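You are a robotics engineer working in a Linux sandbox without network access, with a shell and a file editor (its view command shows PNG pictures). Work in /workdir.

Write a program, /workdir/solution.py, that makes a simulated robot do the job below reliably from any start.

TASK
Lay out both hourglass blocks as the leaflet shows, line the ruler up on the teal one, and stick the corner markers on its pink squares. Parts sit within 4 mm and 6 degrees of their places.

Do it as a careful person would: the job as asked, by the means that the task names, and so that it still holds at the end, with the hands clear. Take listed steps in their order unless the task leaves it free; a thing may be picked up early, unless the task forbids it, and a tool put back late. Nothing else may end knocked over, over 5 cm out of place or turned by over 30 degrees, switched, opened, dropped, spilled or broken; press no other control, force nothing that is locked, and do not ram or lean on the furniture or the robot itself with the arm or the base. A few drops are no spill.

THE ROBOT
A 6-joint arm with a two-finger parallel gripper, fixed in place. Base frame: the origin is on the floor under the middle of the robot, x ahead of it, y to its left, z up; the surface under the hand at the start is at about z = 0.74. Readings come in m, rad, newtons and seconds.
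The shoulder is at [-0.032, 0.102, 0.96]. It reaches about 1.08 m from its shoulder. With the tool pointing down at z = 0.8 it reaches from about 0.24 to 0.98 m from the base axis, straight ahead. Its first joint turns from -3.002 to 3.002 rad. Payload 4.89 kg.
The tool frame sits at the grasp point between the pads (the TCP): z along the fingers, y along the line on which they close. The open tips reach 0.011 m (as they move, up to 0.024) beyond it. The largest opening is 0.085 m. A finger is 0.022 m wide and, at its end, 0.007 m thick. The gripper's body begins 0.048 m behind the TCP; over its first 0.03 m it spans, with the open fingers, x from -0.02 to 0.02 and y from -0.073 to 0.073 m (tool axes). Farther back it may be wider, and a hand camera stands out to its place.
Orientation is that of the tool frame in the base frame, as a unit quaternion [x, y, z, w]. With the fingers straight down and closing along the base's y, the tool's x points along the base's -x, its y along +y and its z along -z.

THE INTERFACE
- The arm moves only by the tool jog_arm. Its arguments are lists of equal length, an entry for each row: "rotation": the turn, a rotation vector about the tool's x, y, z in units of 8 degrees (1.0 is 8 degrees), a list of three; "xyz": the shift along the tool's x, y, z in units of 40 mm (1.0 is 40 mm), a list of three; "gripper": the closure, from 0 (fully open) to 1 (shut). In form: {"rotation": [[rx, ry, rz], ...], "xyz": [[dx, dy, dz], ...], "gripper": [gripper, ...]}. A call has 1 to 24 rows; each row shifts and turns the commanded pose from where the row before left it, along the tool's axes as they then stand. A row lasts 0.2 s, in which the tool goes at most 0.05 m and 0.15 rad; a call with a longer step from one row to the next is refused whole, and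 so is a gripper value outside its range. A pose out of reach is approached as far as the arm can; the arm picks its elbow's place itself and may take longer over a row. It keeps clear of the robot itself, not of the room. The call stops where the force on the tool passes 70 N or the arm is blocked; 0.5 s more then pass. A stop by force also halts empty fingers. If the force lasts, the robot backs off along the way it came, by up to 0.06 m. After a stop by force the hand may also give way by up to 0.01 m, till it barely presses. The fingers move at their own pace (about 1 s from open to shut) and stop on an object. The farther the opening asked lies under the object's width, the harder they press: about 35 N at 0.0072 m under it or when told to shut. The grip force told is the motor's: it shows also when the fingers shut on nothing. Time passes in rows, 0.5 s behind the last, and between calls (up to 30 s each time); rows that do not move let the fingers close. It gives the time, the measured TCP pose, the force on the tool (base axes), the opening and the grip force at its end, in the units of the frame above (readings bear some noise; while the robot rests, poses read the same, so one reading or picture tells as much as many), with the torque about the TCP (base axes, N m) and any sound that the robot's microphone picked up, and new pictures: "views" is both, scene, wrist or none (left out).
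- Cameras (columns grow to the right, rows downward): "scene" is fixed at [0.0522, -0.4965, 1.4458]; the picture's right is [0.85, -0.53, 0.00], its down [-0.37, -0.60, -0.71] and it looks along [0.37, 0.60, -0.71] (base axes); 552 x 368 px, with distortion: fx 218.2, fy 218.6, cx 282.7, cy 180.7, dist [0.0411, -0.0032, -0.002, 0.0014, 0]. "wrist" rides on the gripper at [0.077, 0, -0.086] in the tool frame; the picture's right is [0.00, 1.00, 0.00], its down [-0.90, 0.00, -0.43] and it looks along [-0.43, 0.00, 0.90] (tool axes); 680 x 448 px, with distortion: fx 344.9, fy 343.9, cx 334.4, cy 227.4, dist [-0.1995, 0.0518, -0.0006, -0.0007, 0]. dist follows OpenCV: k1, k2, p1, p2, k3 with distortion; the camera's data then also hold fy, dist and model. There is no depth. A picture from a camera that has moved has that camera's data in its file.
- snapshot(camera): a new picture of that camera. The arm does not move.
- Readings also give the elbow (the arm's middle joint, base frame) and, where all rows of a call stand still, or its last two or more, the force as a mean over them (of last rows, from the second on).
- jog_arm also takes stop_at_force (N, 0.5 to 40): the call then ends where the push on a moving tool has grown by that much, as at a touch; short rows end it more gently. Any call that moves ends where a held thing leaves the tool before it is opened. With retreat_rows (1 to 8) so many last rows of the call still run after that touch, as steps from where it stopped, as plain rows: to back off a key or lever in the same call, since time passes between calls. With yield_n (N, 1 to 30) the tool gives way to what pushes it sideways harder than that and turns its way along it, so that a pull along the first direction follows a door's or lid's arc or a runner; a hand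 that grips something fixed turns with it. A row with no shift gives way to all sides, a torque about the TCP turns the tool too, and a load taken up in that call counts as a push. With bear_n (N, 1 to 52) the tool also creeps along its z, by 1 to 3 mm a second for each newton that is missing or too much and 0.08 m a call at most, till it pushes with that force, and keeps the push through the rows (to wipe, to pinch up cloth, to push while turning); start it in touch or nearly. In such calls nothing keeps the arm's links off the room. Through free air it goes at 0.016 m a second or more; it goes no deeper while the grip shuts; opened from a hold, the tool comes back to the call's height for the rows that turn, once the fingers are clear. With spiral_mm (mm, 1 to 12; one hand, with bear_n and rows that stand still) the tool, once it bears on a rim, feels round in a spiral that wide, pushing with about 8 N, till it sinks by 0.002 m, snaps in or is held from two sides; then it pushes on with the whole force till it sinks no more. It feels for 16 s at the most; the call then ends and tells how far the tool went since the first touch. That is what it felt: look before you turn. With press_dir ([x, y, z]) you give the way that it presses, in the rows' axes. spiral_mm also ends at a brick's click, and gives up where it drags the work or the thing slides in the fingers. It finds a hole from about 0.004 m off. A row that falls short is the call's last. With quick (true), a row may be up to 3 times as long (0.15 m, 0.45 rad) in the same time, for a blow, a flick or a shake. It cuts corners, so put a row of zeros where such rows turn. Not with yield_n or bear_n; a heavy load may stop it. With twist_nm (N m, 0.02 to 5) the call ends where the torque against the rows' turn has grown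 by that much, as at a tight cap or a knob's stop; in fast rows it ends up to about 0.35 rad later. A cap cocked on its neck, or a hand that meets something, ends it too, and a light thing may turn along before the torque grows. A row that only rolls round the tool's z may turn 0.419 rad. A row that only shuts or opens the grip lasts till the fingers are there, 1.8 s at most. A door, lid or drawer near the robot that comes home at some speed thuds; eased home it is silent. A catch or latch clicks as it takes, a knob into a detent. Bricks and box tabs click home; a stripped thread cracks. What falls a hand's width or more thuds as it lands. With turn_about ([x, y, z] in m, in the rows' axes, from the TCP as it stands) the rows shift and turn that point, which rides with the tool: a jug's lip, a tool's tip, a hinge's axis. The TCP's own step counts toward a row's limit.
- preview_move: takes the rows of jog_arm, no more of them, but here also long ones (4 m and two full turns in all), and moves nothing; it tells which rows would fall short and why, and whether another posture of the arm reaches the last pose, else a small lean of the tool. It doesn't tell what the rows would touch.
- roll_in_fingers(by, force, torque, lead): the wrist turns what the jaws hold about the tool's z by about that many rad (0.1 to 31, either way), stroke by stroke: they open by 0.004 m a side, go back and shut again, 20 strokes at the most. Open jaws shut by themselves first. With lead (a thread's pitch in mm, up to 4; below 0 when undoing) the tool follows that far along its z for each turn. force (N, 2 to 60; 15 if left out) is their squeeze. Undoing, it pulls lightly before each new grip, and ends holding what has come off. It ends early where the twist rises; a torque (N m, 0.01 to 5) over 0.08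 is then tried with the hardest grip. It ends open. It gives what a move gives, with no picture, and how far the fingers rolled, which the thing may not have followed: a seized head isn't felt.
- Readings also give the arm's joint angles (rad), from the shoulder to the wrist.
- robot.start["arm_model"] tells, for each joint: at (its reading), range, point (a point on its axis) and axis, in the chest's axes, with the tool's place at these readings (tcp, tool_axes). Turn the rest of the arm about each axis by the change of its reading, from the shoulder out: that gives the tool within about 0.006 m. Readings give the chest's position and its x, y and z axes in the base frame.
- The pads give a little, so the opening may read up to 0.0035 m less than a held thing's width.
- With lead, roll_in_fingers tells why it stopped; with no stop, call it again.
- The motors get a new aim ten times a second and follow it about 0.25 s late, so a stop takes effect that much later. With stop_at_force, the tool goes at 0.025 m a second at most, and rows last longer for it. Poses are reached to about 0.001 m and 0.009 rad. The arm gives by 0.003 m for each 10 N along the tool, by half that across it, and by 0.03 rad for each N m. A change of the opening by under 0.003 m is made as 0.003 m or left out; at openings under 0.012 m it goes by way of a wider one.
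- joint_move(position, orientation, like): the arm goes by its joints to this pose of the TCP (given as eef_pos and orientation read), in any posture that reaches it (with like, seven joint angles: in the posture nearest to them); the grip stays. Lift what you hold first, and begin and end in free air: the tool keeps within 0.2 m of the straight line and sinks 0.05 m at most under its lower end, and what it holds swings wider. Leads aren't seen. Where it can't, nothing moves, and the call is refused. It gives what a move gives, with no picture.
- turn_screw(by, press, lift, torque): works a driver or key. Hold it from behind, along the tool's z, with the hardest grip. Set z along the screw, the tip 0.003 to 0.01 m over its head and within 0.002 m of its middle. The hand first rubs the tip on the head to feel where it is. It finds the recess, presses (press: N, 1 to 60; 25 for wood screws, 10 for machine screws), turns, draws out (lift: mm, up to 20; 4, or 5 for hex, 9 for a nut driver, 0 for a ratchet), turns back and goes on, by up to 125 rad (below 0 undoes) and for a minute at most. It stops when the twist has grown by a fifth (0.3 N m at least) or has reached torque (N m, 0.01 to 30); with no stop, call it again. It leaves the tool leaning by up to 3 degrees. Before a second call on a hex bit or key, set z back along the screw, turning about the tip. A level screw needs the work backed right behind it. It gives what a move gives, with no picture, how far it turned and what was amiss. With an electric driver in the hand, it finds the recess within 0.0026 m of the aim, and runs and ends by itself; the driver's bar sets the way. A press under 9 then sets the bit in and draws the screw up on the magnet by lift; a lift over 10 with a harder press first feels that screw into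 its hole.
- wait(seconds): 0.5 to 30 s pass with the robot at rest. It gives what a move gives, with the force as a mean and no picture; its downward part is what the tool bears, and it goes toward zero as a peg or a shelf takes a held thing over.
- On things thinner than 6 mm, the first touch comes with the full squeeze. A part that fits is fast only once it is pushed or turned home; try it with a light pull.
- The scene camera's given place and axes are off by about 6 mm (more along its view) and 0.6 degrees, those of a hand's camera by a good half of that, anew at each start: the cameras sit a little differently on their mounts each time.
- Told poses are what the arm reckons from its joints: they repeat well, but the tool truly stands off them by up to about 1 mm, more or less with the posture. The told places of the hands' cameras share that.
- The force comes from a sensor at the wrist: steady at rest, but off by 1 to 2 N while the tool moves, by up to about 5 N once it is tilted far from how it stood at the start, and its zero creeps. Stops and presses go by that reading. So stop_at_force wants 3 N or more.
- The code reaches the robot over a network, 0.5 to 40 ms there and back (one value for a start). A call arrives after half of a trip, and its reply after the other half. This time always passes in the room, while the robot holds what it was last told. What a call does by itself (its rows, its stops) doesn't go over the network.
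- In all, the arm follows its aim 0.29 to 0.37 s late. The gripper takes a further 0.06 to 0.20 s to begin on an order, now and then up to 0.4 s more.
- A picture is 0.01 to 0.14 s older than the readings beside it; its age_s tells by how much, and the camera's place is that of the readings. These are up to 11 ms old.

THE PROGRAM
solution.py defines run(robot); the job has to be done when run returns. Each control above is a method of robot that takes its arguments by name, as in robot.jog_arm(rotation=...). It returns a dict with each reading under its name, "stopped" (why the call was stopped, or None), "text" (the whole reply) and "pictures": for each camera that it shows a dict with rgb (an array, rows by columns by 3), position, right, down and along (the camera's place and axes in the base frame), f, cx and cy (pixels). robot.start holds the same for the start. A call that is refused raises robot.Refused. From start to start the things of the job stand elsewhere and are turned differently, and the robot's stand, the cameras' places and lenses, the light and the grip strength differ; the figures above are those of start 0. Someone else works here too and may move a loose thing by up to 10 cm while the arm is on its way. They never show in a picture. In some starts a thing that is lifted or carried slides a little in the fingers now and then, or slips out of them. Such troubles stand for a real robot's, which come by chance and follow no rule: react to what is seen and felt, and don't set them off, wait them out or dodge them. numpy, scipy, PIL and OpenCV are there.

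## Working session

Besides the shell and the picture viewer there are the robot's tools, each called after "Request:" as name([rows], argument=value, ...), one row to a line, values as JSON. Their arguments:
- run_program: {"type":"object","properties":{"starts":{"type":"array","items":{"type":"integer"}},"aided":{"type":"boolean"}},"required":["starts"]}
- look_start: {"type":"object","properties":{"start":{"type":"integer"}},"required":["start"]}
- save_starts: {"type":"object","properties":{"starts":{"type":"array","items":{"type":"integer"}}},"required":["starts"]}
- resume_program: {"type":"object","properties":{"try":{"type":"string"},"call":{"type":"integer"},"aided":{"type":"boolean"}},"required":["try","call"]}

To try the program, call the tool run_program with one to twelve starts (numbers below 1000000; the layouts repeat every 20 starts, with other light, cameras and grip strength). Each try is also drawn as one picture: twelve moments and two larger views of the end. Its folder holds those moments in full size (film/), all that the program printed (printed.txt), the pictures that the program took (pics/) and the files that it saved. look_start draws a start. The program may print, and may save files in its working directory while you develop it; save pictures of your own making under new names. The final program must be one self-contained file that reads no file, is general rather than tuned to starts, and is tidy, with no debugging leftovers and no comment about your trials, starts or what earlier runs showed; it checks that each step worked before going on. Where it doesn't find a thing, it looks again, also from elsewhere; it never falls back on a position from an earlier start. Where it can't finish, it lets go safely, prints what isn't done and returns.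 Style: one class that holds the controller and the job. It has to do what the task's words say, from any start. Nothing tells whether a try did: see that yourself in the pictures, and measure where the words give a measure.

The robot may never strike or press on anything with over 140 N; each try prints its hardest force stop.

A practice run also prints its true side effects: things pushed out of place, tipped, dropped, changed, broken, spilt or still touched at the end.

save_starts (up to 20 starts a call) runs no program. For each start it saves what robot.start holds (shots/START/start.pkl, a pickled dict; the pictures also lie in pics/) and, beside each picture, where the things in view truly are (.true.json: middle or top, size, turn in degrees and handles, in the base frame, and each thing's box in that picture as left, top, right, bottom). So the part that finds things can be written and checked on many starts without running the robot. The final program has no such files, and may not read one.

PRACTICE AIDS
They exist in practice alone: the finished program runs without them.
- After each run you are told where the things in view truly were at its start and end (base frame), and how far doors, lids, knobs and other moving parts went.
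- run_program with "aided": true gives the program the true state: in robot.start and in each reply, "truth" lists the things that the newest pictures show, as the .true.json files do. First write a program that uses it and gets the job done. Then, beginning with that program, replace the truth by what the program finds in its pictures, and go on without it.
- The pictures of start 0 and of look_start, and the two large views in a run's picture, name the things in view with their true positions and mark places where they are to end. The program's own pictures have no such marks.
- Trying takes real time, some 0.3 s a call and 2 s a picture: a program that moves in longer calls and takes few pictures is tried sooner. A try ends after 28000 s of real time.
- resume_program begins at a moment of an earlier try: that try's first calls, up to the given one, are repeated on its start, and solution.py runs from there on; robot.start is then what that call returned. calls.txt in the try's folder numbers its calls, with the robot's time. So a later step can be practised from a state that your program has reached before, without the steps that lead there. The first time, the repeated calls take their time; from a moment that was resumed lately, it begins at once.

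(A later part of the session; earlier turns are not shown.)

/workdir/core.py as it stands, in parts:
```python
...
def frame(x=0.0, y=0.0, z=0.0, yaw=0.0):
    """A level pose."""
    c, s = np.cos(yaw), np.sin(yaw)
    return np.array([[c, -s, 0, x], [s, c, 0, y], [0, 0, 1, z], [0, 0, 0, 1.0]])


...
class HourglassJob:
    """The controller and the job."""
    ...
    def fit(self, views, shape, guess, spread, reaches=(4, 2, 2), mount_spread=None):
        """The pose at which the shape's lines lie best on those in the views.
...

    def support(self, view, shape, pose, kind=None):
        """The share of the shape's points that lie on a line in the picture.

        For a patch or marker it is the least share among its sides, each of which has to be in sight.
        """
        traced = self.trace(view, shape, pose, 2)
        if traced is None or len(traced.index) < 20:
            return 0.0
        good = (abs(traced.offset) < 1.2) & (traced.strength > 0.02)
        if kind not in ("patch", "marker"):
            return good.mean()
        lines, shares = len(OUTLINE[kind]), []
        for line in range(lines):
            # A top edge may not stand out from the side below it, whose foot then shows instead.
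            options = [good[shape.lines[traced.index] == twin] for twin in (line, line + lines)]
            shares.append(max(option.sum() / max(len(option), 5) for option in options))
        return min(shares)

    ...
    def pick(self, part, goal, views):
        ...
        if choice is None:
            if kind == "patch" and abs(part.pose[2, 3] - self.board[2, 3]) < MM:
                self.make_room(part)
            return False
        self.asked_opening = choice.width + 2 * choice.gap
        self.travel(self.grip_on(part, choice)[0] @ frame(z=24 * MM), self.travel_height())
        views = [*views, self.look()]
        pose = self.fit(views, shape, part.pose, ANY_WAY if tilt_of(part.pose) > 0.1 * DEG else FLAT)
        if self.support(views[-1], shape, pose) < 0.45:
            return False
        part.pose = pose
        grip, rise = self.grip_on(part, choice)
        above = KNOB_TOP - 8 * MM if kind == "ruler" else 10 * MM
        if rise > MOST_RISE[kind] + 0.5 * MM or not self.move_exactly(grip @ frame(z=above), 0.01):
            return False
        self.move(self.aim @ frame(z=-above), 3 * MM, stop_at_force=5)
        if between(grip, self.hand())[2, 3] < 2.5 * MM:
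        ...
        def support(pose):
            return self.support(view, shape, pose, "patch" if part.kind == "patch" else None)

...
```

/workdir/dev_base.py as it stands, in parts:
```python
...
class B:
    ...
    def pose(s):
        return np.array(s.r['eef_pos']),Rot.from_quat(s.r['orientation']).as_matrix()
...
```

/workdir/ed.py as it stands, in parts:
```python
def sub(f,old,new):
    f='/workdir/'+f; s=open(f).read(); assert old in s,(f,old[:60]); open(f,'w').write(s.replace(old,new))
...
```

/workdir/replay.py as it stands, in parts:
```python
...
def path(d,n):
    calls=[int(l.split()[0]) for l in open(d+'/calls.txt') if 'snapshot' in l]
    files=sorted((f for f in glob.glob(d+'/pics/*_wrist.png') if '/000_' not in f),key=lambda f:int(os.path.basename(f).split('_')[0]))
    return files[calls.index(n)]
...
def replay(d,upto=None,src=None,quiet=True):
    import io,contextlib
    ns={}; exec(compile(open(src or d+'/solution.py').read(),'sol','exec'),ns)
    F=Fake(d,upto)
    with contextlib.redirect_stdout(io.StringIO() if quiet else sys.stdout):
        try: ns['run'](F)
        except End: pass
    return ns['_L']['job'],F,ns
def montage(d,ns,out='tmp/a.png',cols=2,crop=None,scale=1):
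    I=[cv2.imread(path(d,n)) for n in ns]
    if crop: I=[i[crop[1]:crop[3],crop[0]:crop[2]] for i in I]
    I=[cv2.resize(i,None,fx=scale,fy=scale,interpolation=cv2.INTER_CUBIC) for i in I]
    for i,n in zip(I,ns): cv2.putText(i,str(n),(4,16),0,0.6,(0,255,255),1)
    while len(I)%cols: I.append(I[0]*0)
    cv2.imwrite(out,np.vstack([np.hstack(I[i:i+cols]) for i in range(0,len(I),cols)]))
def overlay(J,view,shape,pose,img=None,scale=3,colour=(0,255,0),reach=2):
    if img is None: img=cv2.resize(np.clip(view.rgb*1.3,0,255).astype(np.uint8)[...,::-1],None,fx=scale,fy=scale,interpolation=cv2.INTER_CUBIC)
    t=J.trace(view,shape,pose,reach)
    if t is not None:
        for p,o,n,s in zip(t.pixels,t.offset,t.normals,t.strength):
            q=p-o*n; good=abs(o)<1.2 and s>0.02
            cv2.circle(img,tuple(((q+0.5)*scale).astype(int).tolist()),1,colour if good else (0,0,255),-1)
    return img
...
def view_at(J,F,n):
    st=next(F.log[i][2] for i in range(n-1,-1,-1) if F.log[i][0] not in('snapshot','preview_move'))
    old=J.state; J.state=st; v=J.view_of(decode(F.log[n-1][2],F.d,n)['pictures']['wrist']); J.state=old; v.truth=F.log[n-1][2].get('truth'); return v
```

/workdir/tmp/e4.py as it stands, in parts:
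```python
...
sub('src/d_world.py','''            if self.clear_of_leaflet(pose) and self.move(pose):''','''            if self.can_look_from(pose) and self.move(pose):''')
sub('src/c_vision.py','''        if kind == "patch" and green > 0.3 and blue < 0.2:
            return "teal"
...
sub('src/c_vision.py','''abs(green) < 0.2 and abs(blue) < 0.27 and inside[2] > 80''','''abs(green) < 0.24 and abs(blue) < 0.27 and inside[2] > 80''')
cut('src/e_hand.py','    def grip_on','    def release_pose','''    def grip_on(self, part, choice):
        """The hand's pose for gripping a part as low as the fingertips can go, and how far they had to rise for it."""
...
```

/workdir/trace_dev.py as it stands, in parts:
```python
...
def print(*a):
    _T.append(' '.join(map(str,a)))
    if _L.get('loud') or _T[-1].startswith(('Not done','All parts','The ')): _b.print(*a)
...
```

Request:
run_program(starts=[0,3], aided=true)

```text
start 0: the program ran to its end; ended at 429 s after 343 calls; force stops 0; side effects: none; picture: runs/017_start0/film.png
truly, at the start (base frame, m): gridded layout board middle [0.573, 0.322, 0.756], turned -45.0 degrees; white triangle patch middle [0.43, 0.494, 0.752], turned 45.0 degrees; navy triangle patch middle [0.169, 0.478, 0.752], turned 117.0 degrees; white triangle patch middle [0.731, -0.08, 0.752], turned 57.0 degrees; navy triangle patch middle [0.395, 0.21, 0.752], turned -69.0 degrees; teal triangle patch middle [0.364, 0.56, 0.752], turned 45.0 degrees; white triangle patch middle [0.653, 0.038, 0.752], turned -152.0 degrees; teal triangle patch middle [0.31, 0.36, 0.752], turned 104.0 degrees; white triangle patch middle [0.506, 0.134, 0.752], turned -108.0 degrees; knobbed square ruler middle [0.834, 0.111, 0.761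], turned 76.0 degrees; white corner marker middle [0.35, 0.462, 0.752], turned 117.0 degrees; white corner marker middle [0.377, 0.658, 0.752], turned -144.0 degrees; white corner marker middle [0.28, 0.632, 0.749], turned -45.0 degrees; brown project board middle [0.535, 0.283, 0.744], turned -45.0 degrees; hourglass blocks leaflet middle [0.735, 0.512, 0.873], turned -45.0 degrees
truly, at the end (base frame, m): gridded layout board middle [0.573, 0.322, 0.756], turned -45.0 degrees; white triangle patch middle [0.43, 0.494, 0.752], turned 45.0 degrees; navy triangle patch middle [0.537, 0.376, 0.764], turned -135.0 degrees; white triangle patch middle [0.606, 0.308, 0.764], turned 45.0 degrees; navy triangle patch middle [0.496, 0.418, 0.764], turned 45.0 degrees; teal triangle patch middle [0.364, 0.56, 0.752], turned 45.0 degrees; white triangle patch middle [0.537, 0.418, 0.764], turned -45.0 degrees; teal triangle patch middle [0.647, 0.309, 0.764], turned -45.0 degrees; white triangle patch middle [0.496, 0.376, 0.764], turned 135.0 degrees; knobbed square ruler middle [0.834, 0.111, 0.761], turned 76.0 degrees; white corner marker middle [0.35, 0.462, 0.752], turned 117.0 degrees; white corner marker middle [0.377, 0.658, 0.752], turned -144.0 degrees; white corner marker middle [0.28, 0.632, 0.749], turned -45.0 degrees; brown project board middle [0.535, 0.283, 0.744], turned -45.0 degrees; hourglass blocks leaflet middle [0.735, 0.512, 0.873], turned -45.0 degrees

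start 3: the program ran to its end; ended at 468 s after 356 calls; force stops 0; side effects: none; picture: runs/017_start3/film.png
truly, at the start (base frame, m): gridded layout board middle [0.68, 0.286, 0.756], turned -45.0 degrees; white triangle patch middle [0.536, 0.458, 0.752], turned 45.0 degrees; navy triangle patch middle [0.355, 0.434, 0.752], turned -135.0 degrees; white triangle patch middle [0.873, -0.096, 0.752], turned -75.0 degrees; navy triangle patch middle [0.51, 0.186, 0.752], turned -64.0 degrees; teal triangle patch middle [0.458, 0.649, 0.752], turned 110.0 degrees; white triangle patch middle [0.762, -0.023, 0.752], turned -158.0 degrees; teal triangle patch middle [0.405, 0.277, 0.752], turned 101.0 degrees; white triangle patch middle [0.625, 0.112, 0.752], turned -45.0 degrees; knobbed square ruler middle [0.976, 0.143, 0.761], turned -47.0 degrees; white corner marker middle [0.319, 0.517, 0.752], turned -32.0 degrees; white corner marker middle [0.267, 0.387, 0.748], turned -127.0 degrees; white corner marker middle [0.25, 0.422, 0.752], turned 127.0 degrees
truly, at the end (base frame, m): gridded layout board middle [0.679, 0.287, 0.756], turned -45.0 degrees; white triangle patch middle [0.501, 0.516, 0.752], turned 41.0 degrees; navy triangle patch middle [0.643, 0.341, 0.764], turned -135.0 degrees; white triangle patch middle [0.712, 0.273, 0.764], turned 45.0 degrees; navy triangle patch middle [0.602, 0.383, 0.764], turned 45.0 degrees; teal triangle patch middle [0.458, 0.649, 0.752], turned 110.0 degrees; white triangle patch middle [0.642, 0.383, 0.764], turned -45.0 degrees; teal triangle patch middle [0.753, 0.273, 0.764], turned -45.0 degrees; white triangle patch middle [0.602, 0.34, 0.764], turned 135.0 degrees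; knobbed square ruler middle [0.976, 0.143, 0.761], turned -47.0 degrees; white corner marker middle [0.319, 0.517, 0.752], turned -32.0 degrees; white corner marker middle [0.267, 0.387, 0.748], turned -127.0 degrees; white corner marker middle [0.25, 0.422, 0.752], turned 127.0 degrees; brown project board middle [0.641, 0.248, 0.744], turned -45.0 degrees; hourglass blocks leaflet middle [0.843, 0.471, 0.873], turned -40.0 degrees
```

```bash
cd /workdir && for d in runs/017_*; do echo == $d; grep -v "^   short" $d/trace.txt | grep -E "sight|pick|CHOICE|lower|ASIDE|STOP|SOUND|FAILED|MISS" | cut -c1-150 | head -48; done
```

```text
== runs/017_start0
  39 #33 sight navy patch (394.8 210.3 748.0 y-69.4 t0.0)
  39 #34 first_in_reach CHOICE turn 22 lean 0 gap 8 off 0 w 48
  49 #40 pick True (394.8 210.4 748.0 y-69.5 t0.0) w 47.9 in hand (-15.6 -4.6 -22.8 y-22.3 t0.1)
  59 #45 lower True dz 0.3
  62 #47 set_aside ASIDE
  66 #53 sight navy patch (266.4 474.9 748.0 y44.5 t0.0)
  74 #60 pick True (266.3 474.9 748.0 y44.5 t0.0) w 55.2 in hand (-0.7 -0.4 -21.1 y-0.1 t0.1)
  80 #64 lower True dz -0.2
 101 #84 sight white patch (652.5 37.9 748.0 y-151.9 t0.0)
 101 #85 first_in_reach CHOICE turn 158 lean 0 gap 8 off 0 w 30
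 110 #92 pick True (652.5 37.9 748.0 y-151.9 t0.0) w 30.0 in hand (-37.2 4.1 -25.1 y-157.4 t0.2)
 120 #97 lower True dz 0.3
 122 #99 set_aside ASIDE
 129 #105 sight white patch (650.6 37.8 748.0 y-45.3 t0.0)
 138 #112 pick True (650.6 37.9 748.0 y-45.3 t0.0) w 55.2 in hand (-0.0 -0.2 -21.9 y-0.1 t0.3)
 145 #117 lower True dz 0.3
 169 #137 sight navy patch (169.2 477.9 748.0 y117.3 t0.0)
 169 #138 first_in_reach CHOICE turn -158 lean 0 gap 8 off 0 w 48
 180 #145 pick True (169.0 477.8 748.0 y117.3 t0.0) w 48.4 in hand (15.3 4.5 -22.2 y157.5 t0.1)
 188 #149 lower True dz 0.0
 191 #151 set_aside ASIDE
 194 #157 sight navy patch (221.0 470.5 748.0 y-135.4 t0.0)
 206 #167 pick True (221.1 470.4 748.0 y-135.5 t0.0) w 55.2 in hand (0.1 -0.5 -21.8 y180.0 t0.3)
 212 #171 lower True dz -0.0
 232 #190 sight white patch (505.5 133.3 748.0 y-108.4 t0.0)
 232 #191 first_in_reach CHOICE turn 158 lean 0 gap 8 off 0 w 30
 242 #198 pick True (505.7 133.2 748.0 y-108.4 t0.0) w 30.0 in hand (-37.3 4.3 -25.9 y-157.8 t0.2)
 253 #204 lower True dz -0.2
 256 #206 set_aside ASIDE
 261 #212 sight white patch (614.9 73.3 748.0 y134.4 t0.0)
 270 #219 pick True (614.8 73.4 748.0 y134.4 t0.0) w 55.2 in hand (0.0 0.3 -21.2 y-179.9 t0.1)
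 276 #223 lower True dz 0.2
 300 #242 sight white patch (731.5 -79.7 748.0 y56.7 t0.0)
 300 #243 first_in_reach CHOICE turn -23 lean 0 gap 8 off 0 w 48
 312 #252 pick True (731.6 -79.7 748.0 y56.7 t0.0) w 47.9 in hand (15.6 -3.6 -22.6 y22.6 t0.1)
 318 #256 lower True dz -0.1
 320 #258 set_aside ASIDE
 325 #264 sight white patch (717.2 -29.7 748.0 y44.5 t0.0)
 334 #271 pick True (717.3 -29.8 748.0 y44.5 t0.0) w 55.2 in hand (0.5 -0.1 -21.2 y0.0 t0.3)
 343 #278 lower True dz 0.1
 364 #298 sight teal patch (309.8 359.9 748.0 y104.3 t0.0)
 364 #299 first_in_reach CHOICE turn 22 lean 0 gap 8 off 0 w 30
 374 #305 pick True (309.9 359.9 748.0 y104.3 t0.0) w 30.0 in hand (-37.3 -4.2 -24.9 y-22.6 t0.1)
 384 #309 lower True dz -0.0
 387 #311 set_aside ASIDE
 392 #317 sight teal patch (319.8 371.8 748.0 y-45.0 t0.0)
 402 #324 pick True (319.7 371.9 748.0 y-45.1 t0.0) w 55.2 in hand (-0.1 0.4 -21.3 y-0.3 t0.2)
 408 #328 lower True dz 0.3
== runs/017_start3
  44 #38 sight navy patch (510.1 186.0 748.0 y-64.3 t0.0)
  44 #39 first_in_reach CHOICE turn 22 lean 0 gap 8 off 0 w 48
  55 #46 pick True (510.2 186.1 748.0 y-64.3 t0.0) w 48.4 in hand (-15.8 -4.4 -23.3 y-22.5 t0.1)
  64 #50 lower True dz 0.1
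  67 #52 set_aside ASIDE
  72 #58 sight navy patch (435.4 367.8 748.0 y45.2 t0.0)
  81 #65 pick True (435.3 367.8 748.0 y45.2 t0.0) w 55.2 in hand (0.1 -0.5 -21.6 y0.1 t0.3)
  87 #69 lower True dz 0.0
 110 #88 sight white patch (761.3 -23.5 748.0 y-158.3 t0.0)
 110 #89 first_in_reach CHOICE turn 158 lean 0 gap 8 off 0 w 30
 121 #96 pick True (761.6 -23.4 748.0 y-158.3 t0.0) w 30.4 in hand (-37.0 4.0 -24.9 y-157.3 t0.3)
 130 #100 lower True dz 0.3
 133 #102 set_aside ASIDE
 141 #108 sight white patch (771.2 -10.4 748.0 y-45.1 t0.0)
 152 #115 pick True (771.1 -10.1 748.0 y-45.1 t0.0) w 55.2 in hand (0.8 -0.1 -21.3 y-0.2 t0.3)
 162 #122 lower True dz 0.3
 186 #142 sight navy patch (355.3 433.7 748.0 y-135.0 t0.0)
 186 #143 first_in_reach CHOICE turn 158 lean 0 gap 8 off 0 w 48
 196 #150 pick True (355.3 433.7 748.0 y-135.0 t0.0) w 48.4 in hand (-15.1 4.3 -23.3 y-157.4 t0.5)
 204 #156 lower True dz -0.2
 207 #158 set_aside ASIDE
 210 #164 sight navy patch (354.2 433.5 748.0 y-135.0 t0.0)
 220 #171 pick True (354.0 433.4 748.0 y-135.0 t0.0) w 55.2 in hand (-0.2 -0.5 -21.5 y-179.9 t0.1)
 226 #175 lower True dz -0.1
 250 #195 sight white patch (624.9 111.4 748.0 y-45.0 t0.0)
 250 #196 first_in_reach CHOICE turn -23 lean 0 gap 8 off 0 w 30
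 253 #198 pick FAILED (624.9 111.4 748.0 y-45.0 t0.0) w 45.6
 259 #204 sight white patch (625.2 111.5 748.0 y-45.0 t0.0)
 272 #212 pick True (625.2 111.4 748.0 y-45.0 t0.0) w 55.2 in hand (0.5 -0.1 -21.9 y-179.8 t0.3)
 282 #217 lower True dz -0.0
 305 #235 sight white patch (536.0 458.1 748.0 y45.1 t0.0)
 305 #236 first_in_reach CHOICE turn -23 lean 0 gap 8 off 0 w 48
 307 #238 pick FAILED (536.0 458.1 748.0 y45.1 t0.0) w 64.8
 311 #244 sight white patch GONE
 323 #253 sight white patch (872.7 -97.1 748.0 y-74.5 t0.0)
 323 #254 first_in_reach CHOICE turn 22 lean 0 gap 8 off 0 w 30
 334 #261 pick True (872.8 -96.7 748.0 y-74.6 t0.0) w 30.0 in hand (-37.4 -4.0 -25.0 y-22.5 t0.3)
 343 #265 lower True dz -0.1
 346 #267 set_aside ASIDE
 352 #273 sight white patch (832.7 -56.2 748.0 y44.7 t0.0)
 364 #282 pick True (832.5 -56.3 748.0 y44.6 t0.0) w 55.2 in hand (-0.3 -0.1 -21.7 y-0.1 t0.3)
 373 #288 lower True dz 0.4
 395 #307 sight teal patch (404.7 277.1 748.0 y100.9 t0.0)
 395 #308 first_in_reach CHOICE turn -23 lean 0 gap 8 off 0 w 48
 406 #315 pick True (404.7 277.2 748.0 y100.9 t0.0) w 48.0 in hand (15.0 -3.7 -23.4 y22.2 t0.0)
 417 #320 lower True dz -0.0
 419 #322 set_aside ASIDE
 425 #328 sight teal patch (430.9 327.5 748.0 y-45.2 t0.0)
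```

```bash
cd /workdir && cat replay.py | head -70; sed -n 1,400p runs/017_start3/calls.txt | sed -n 194,200p | cut -c1-200
```

```text
"""replay a logged run offline: from replay import *; J=replay('runs/008_start0', upto=123)"""
import pickle,cv2,numpy as np,importlib,sys,glob,os
class End(Exception): pass
class Fake:
    replay=True
    class Refused(Exception): pass
    def __init__(s,d,upto=None):
        s.start,s.log=pickle.load(open(d+'/log.pkl','rb')); s.n=0; s.d=d; s.upto=upto or len(s.log)
    def __getattr__(s,k):
        def g(**kw):
            if s.n>=s.upto: raise End()
            kk,kw0,o=s.log[s.n]; s.n+=1
            if kk!=k: print('DIVERGED at',s.n,kk,k); raise End()
            return decode(o,s.d,s.n)
        return g
def path(d,n):
    calls=[int(l.split()[0]) for l in open(d+'/calls.txt') if 'snapshot' in l]
    files=sorted((f for f in glob.glob(d+'/pics/*_wrist.png') if '/000_' not in f),key=lambda f:int(os.path.basename(f).split('_')[0]))
    return files[calls.index(n)]
def decode(o,d,n):
    o=dict(o); o['pictures']={c:dict(p,rgb=cv2.imread(path(d,n))[...,::-1].copy()) for c,p in (o.get('pictures') or {}).items()}
    return o
def replay(d,upto=None,src=None,quiet=True):
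    import io,contextlib
    ns={}; exec(compile(open(src or d+'/solution.py').read(),'sol','exec'),ns)
    F=Fake(d,upto)
    with contextlib.redirect_stdout(io.StringIO() if quiet else sys.stdout):
        try: ns['run'](F)
        except End: pass
    return ns['_L']['job'],F,ns
def montage(d,ns,out='tmp/a.png',cols=2,crop=None,scale=1):
    I=[cv2.imread(path(d,n)) for n in ns]
    if crop: I=[i[crop[1]:crop[3],crop[0]:crop[2]] for i in I]
    I=[cv2.resize(i,None,fx=scale,fy=scale,interpolation=cv2.INTER_CUBIC) for i in I]
    for i,n in zip(I,ns): cv2.putText(i,str(n),(4,16),0,0.6,(0,255,255),1)
    while len(I)%cols: I.append(I[0]*0)
    cv2.imwrite(out,np.vstack([np.hstack(I[i:i+cols]) for i in range(0,len(I),cols)]))
def overlay(J,view,shape,pose,img=None,scale=3,colour=(0,255,0),reach=2):
    if img is None: img=cv2.resize(np.clip(view.rgb*1.3,0,255).astype(np.uint8)[...,::-1],None,fx=scale,fy=scale,interpolation=cv2.INTER_CUBIC)
    t=J.trace(view,shape,pose,reach)
    if t is not None:
        for p,o,n,s in zip(t.pixels,t.offset,t.normals,t.strength):
            q=p-o*n; good=abs(o)<1.2 and s>0.02
            cv2.circle(img,tuple(((q+0.5)*scale).astype(int).tolist()),1,colour if good else (0,0,255),-1)
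    return img
def crop(J,view,pose,img,half,scale=3):
    c=((J.project(view,pose[:3,3])+0.5)*scale).astype(int); P=cv2.copyMakeBorder(img,*[half*2]*4,0)
    return P[c[1]+half:c[1]+3*half,c[0]+half:c[0]+3*half]
def view_at(J,F,n):
    st=next(F.log[i][2] for i in range(n-1,-1,-1) if F.log[i][0] not in('snapshot','preview_move'))
    old=J.state; J.state=st; v=J.view_of(decode(F.log[n-1][2],F.d,n)['pictures']['wrist']); J.state=old; v.truth=F.log[n-1][2].get('truth'); return v
194 249.8 s jog_arm
195 249.8 s snapshot
196 250.2 s preview_move
197 253.3 s jog_arm
198 253.3 s snapshot
199 254.3 s preview_move
200 257.2 s jog_arm
```

```bash
cd /workdir && python3 - <<'E'
from replay import *
montage('runs/017_start3',[195,198,204,238])
E
```

```text
(no output)
```

View /workdir/tmp/a.png

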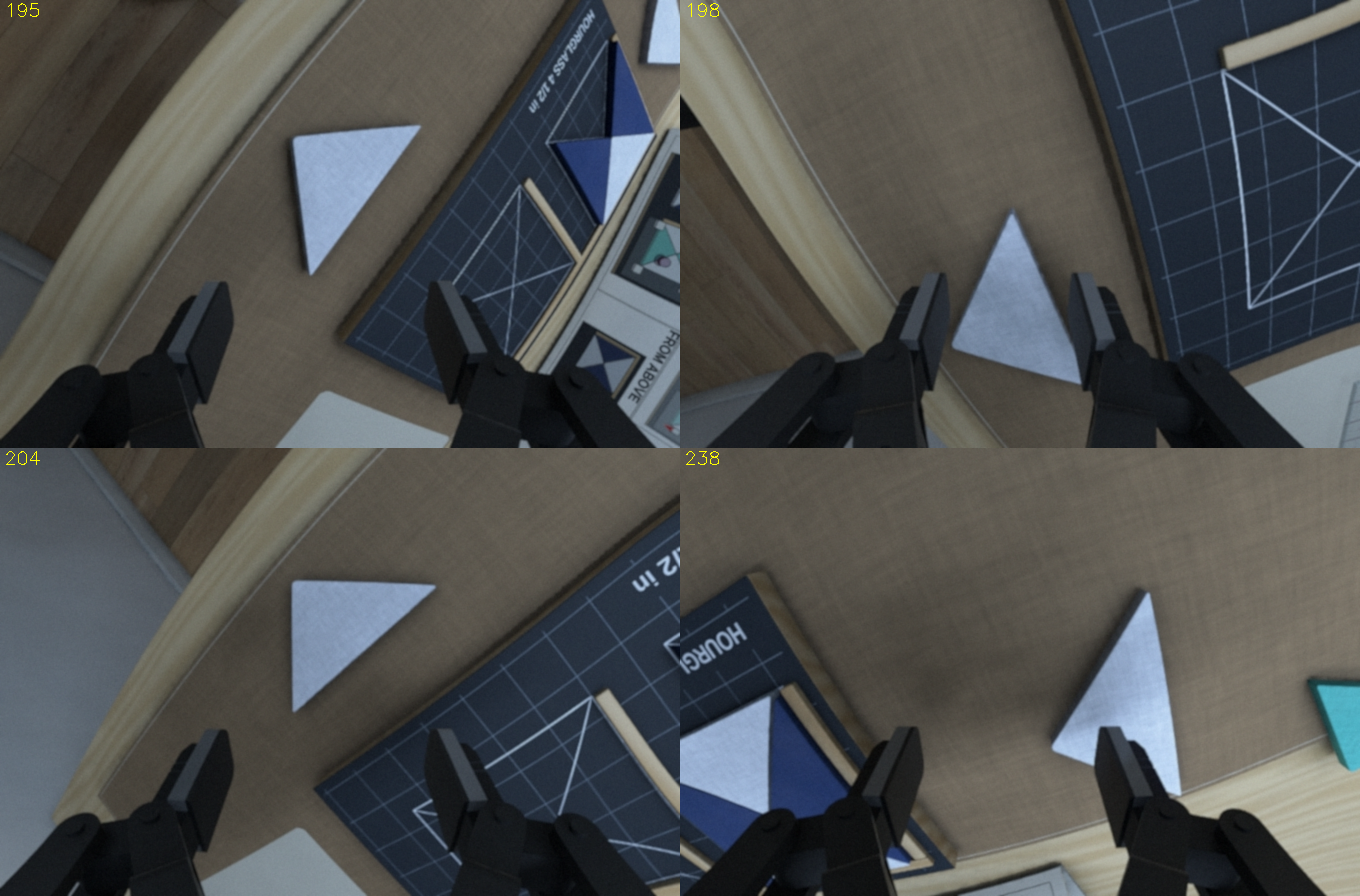

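```bash
cd /workdir && python3 - <<'E'
from replay import *
J,F,ns=replay('runs/017_start3',198)
v=view_at(J,F,198)
for p in J.parts:
    if abs(p.pose[0,3]-0.625)<0.01 and abs(p.pose[1,3]-0.111)<0.01:
        print(ns['_p'](p.pose), J.support(v,J.shapes['patch'],p.pose))
        q=J.fit([v],J.shapes['patch'],p.pose,ns['FLAT']); print(ns['_p'](q),J.support(v,J.shapes['patch'],q))
        cv2.imwrite('tmp/a.png',overlay(J,v,J.shapes['patch'],p.pose,scale=2))
        print(v.truth and [t for t in v.truth if 'white tri' in t['name']])
E
```

```text
(624.9 111.4 748.0 y-45.0 t0.0) 0.4492753623188406
(625.2 112.0 748.0 y-45.2 t0.0) 0.5797101449275363
[{'name': 'white triangle patch', 'centre': [0.536, 0.458, 0.752], 'size': [0.11, 0.055, 0.008], 'yaw': 45.0, 'tilt': 0, 'foot_top_z': [0.748, 0.756]}, {'name': 'white triangle patch', 'centre': [0.873, -0.096, 0.752], 'size': [0.11, 0.055, 0.008], 'yaw': -75.0, 'tilt': 0, 'foot_top_z': [0.748, 0.756]}, {'name': 'white triangle patch', 'centre': [0.642, 0.382, 0.764], 'size': [0.11, 0.055, 0.008], 'yaw': -45.0, 'tilt': 0, 'foot_top_z': [0.76, 0.768]}, {'name': 'white triangle patch', 'centre': [0.625, 0.112, 0.752], 'size': [0.11, 0.055, 0.008], 'yaw': -45.0, 'tilt': 0, 'foot_top_z': [0.748, 0.756]}]
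```

View /workdir/tmp/a.png

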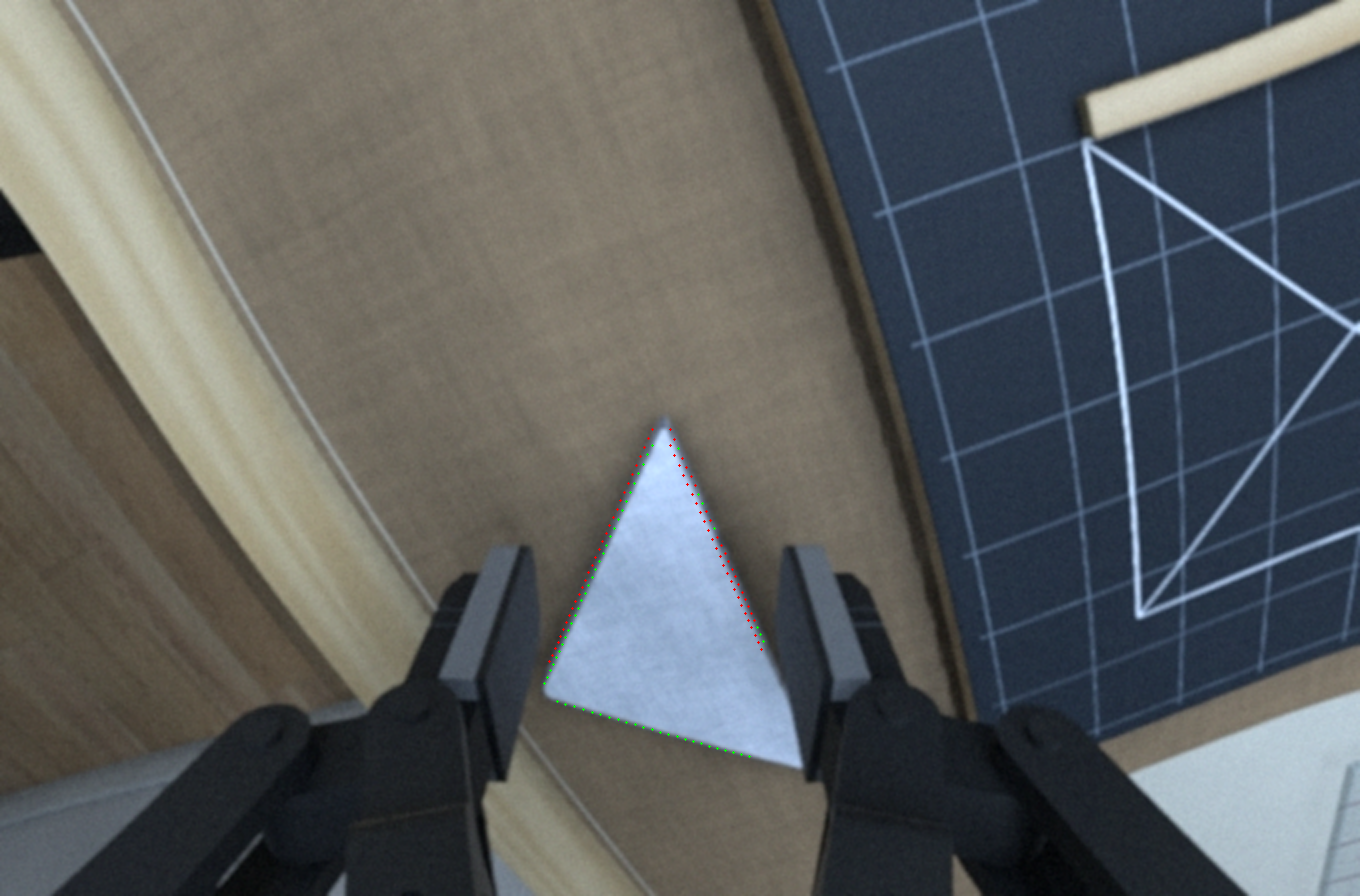

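```bash
cd /workdir && cat > tmp/e7.py <<'E'
import sys; sys.path.insert(0,'/workdir')
from ed import *
sub('src/c_vision.py','''    def support(self, view, shape, pose, kind=None):
        """The share of the shape's points that lie on a line in the picture.
''','''    def support(self, view, shape, pose, kind=None, slack=1.2):
        """The share of the shape's points that lie on a line in the picture, to within `slack` pixels.
''')
sub('src/c_vision.py','good = (abs(traced.offset) < 1.2)','good = (abs(traced.offset) < slack)')
sub('src/e_hand.py','if self.support(views[-1], shape, pose) < 0.45:','if self.support(views[-1], shape, pose, slack=2.2) < 0.45:')
E
python3 tmp/e7.py && python3 build.py trace_dev.py && cp -r src tmp/src_v3; python3 - <<'E'
from replay import *
import core
J,F,ns=replay('runs/017_start3',198)
v=view_at(J,F,198)
p=next(p for p in J.parts if abs(p.pose[0,3]-0.625)<0.01 and abs(p.pose[1,3]-0.111)<0.01)
print(core.HourglassJob.support(J,v,J.shapes['patch'],p.pose,slack=2.2))
for d in (2,4,8): print(d,core.HourglassJob.support(J,v,J.shapes['patch'],core.frame(x=d/1000)@p.pose,slack=2.2))
E
```

```text
0.7753623188405797
2 0.6015037593984962
4 0.35658914728682173
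8 0.3277310924369748
```

```bash
cd /workdir && ls runs/016_start1 runs/016_start1/film; cat runs/016_start1/printed.txt | cut -c1-200; grep -l "truly" -r runs/016_start1 | head; ls runs/016_start1/pics | tail -5; df -h . | tail -1
```

```text
runs/016_start1:
calls.txt
film
film.png
log.pkl
pics
printed.txt
solution.py
trace.txt

runs/016_start1/film:
00_0s.png
01_22s.png
02_46s.png
03_80s.png
04_104s.png
05_135s.png
06_169s.png
07_214s.png
08_265s.png
09_370s.png
10_460s.png
11_543s.png
All parts are in their places.
472_wrist.png
476_wrist.json
476_wrist.png
479_wrist.json
479_wrist.png
/dev/vda        252G  4.1G   78G   6% /
```

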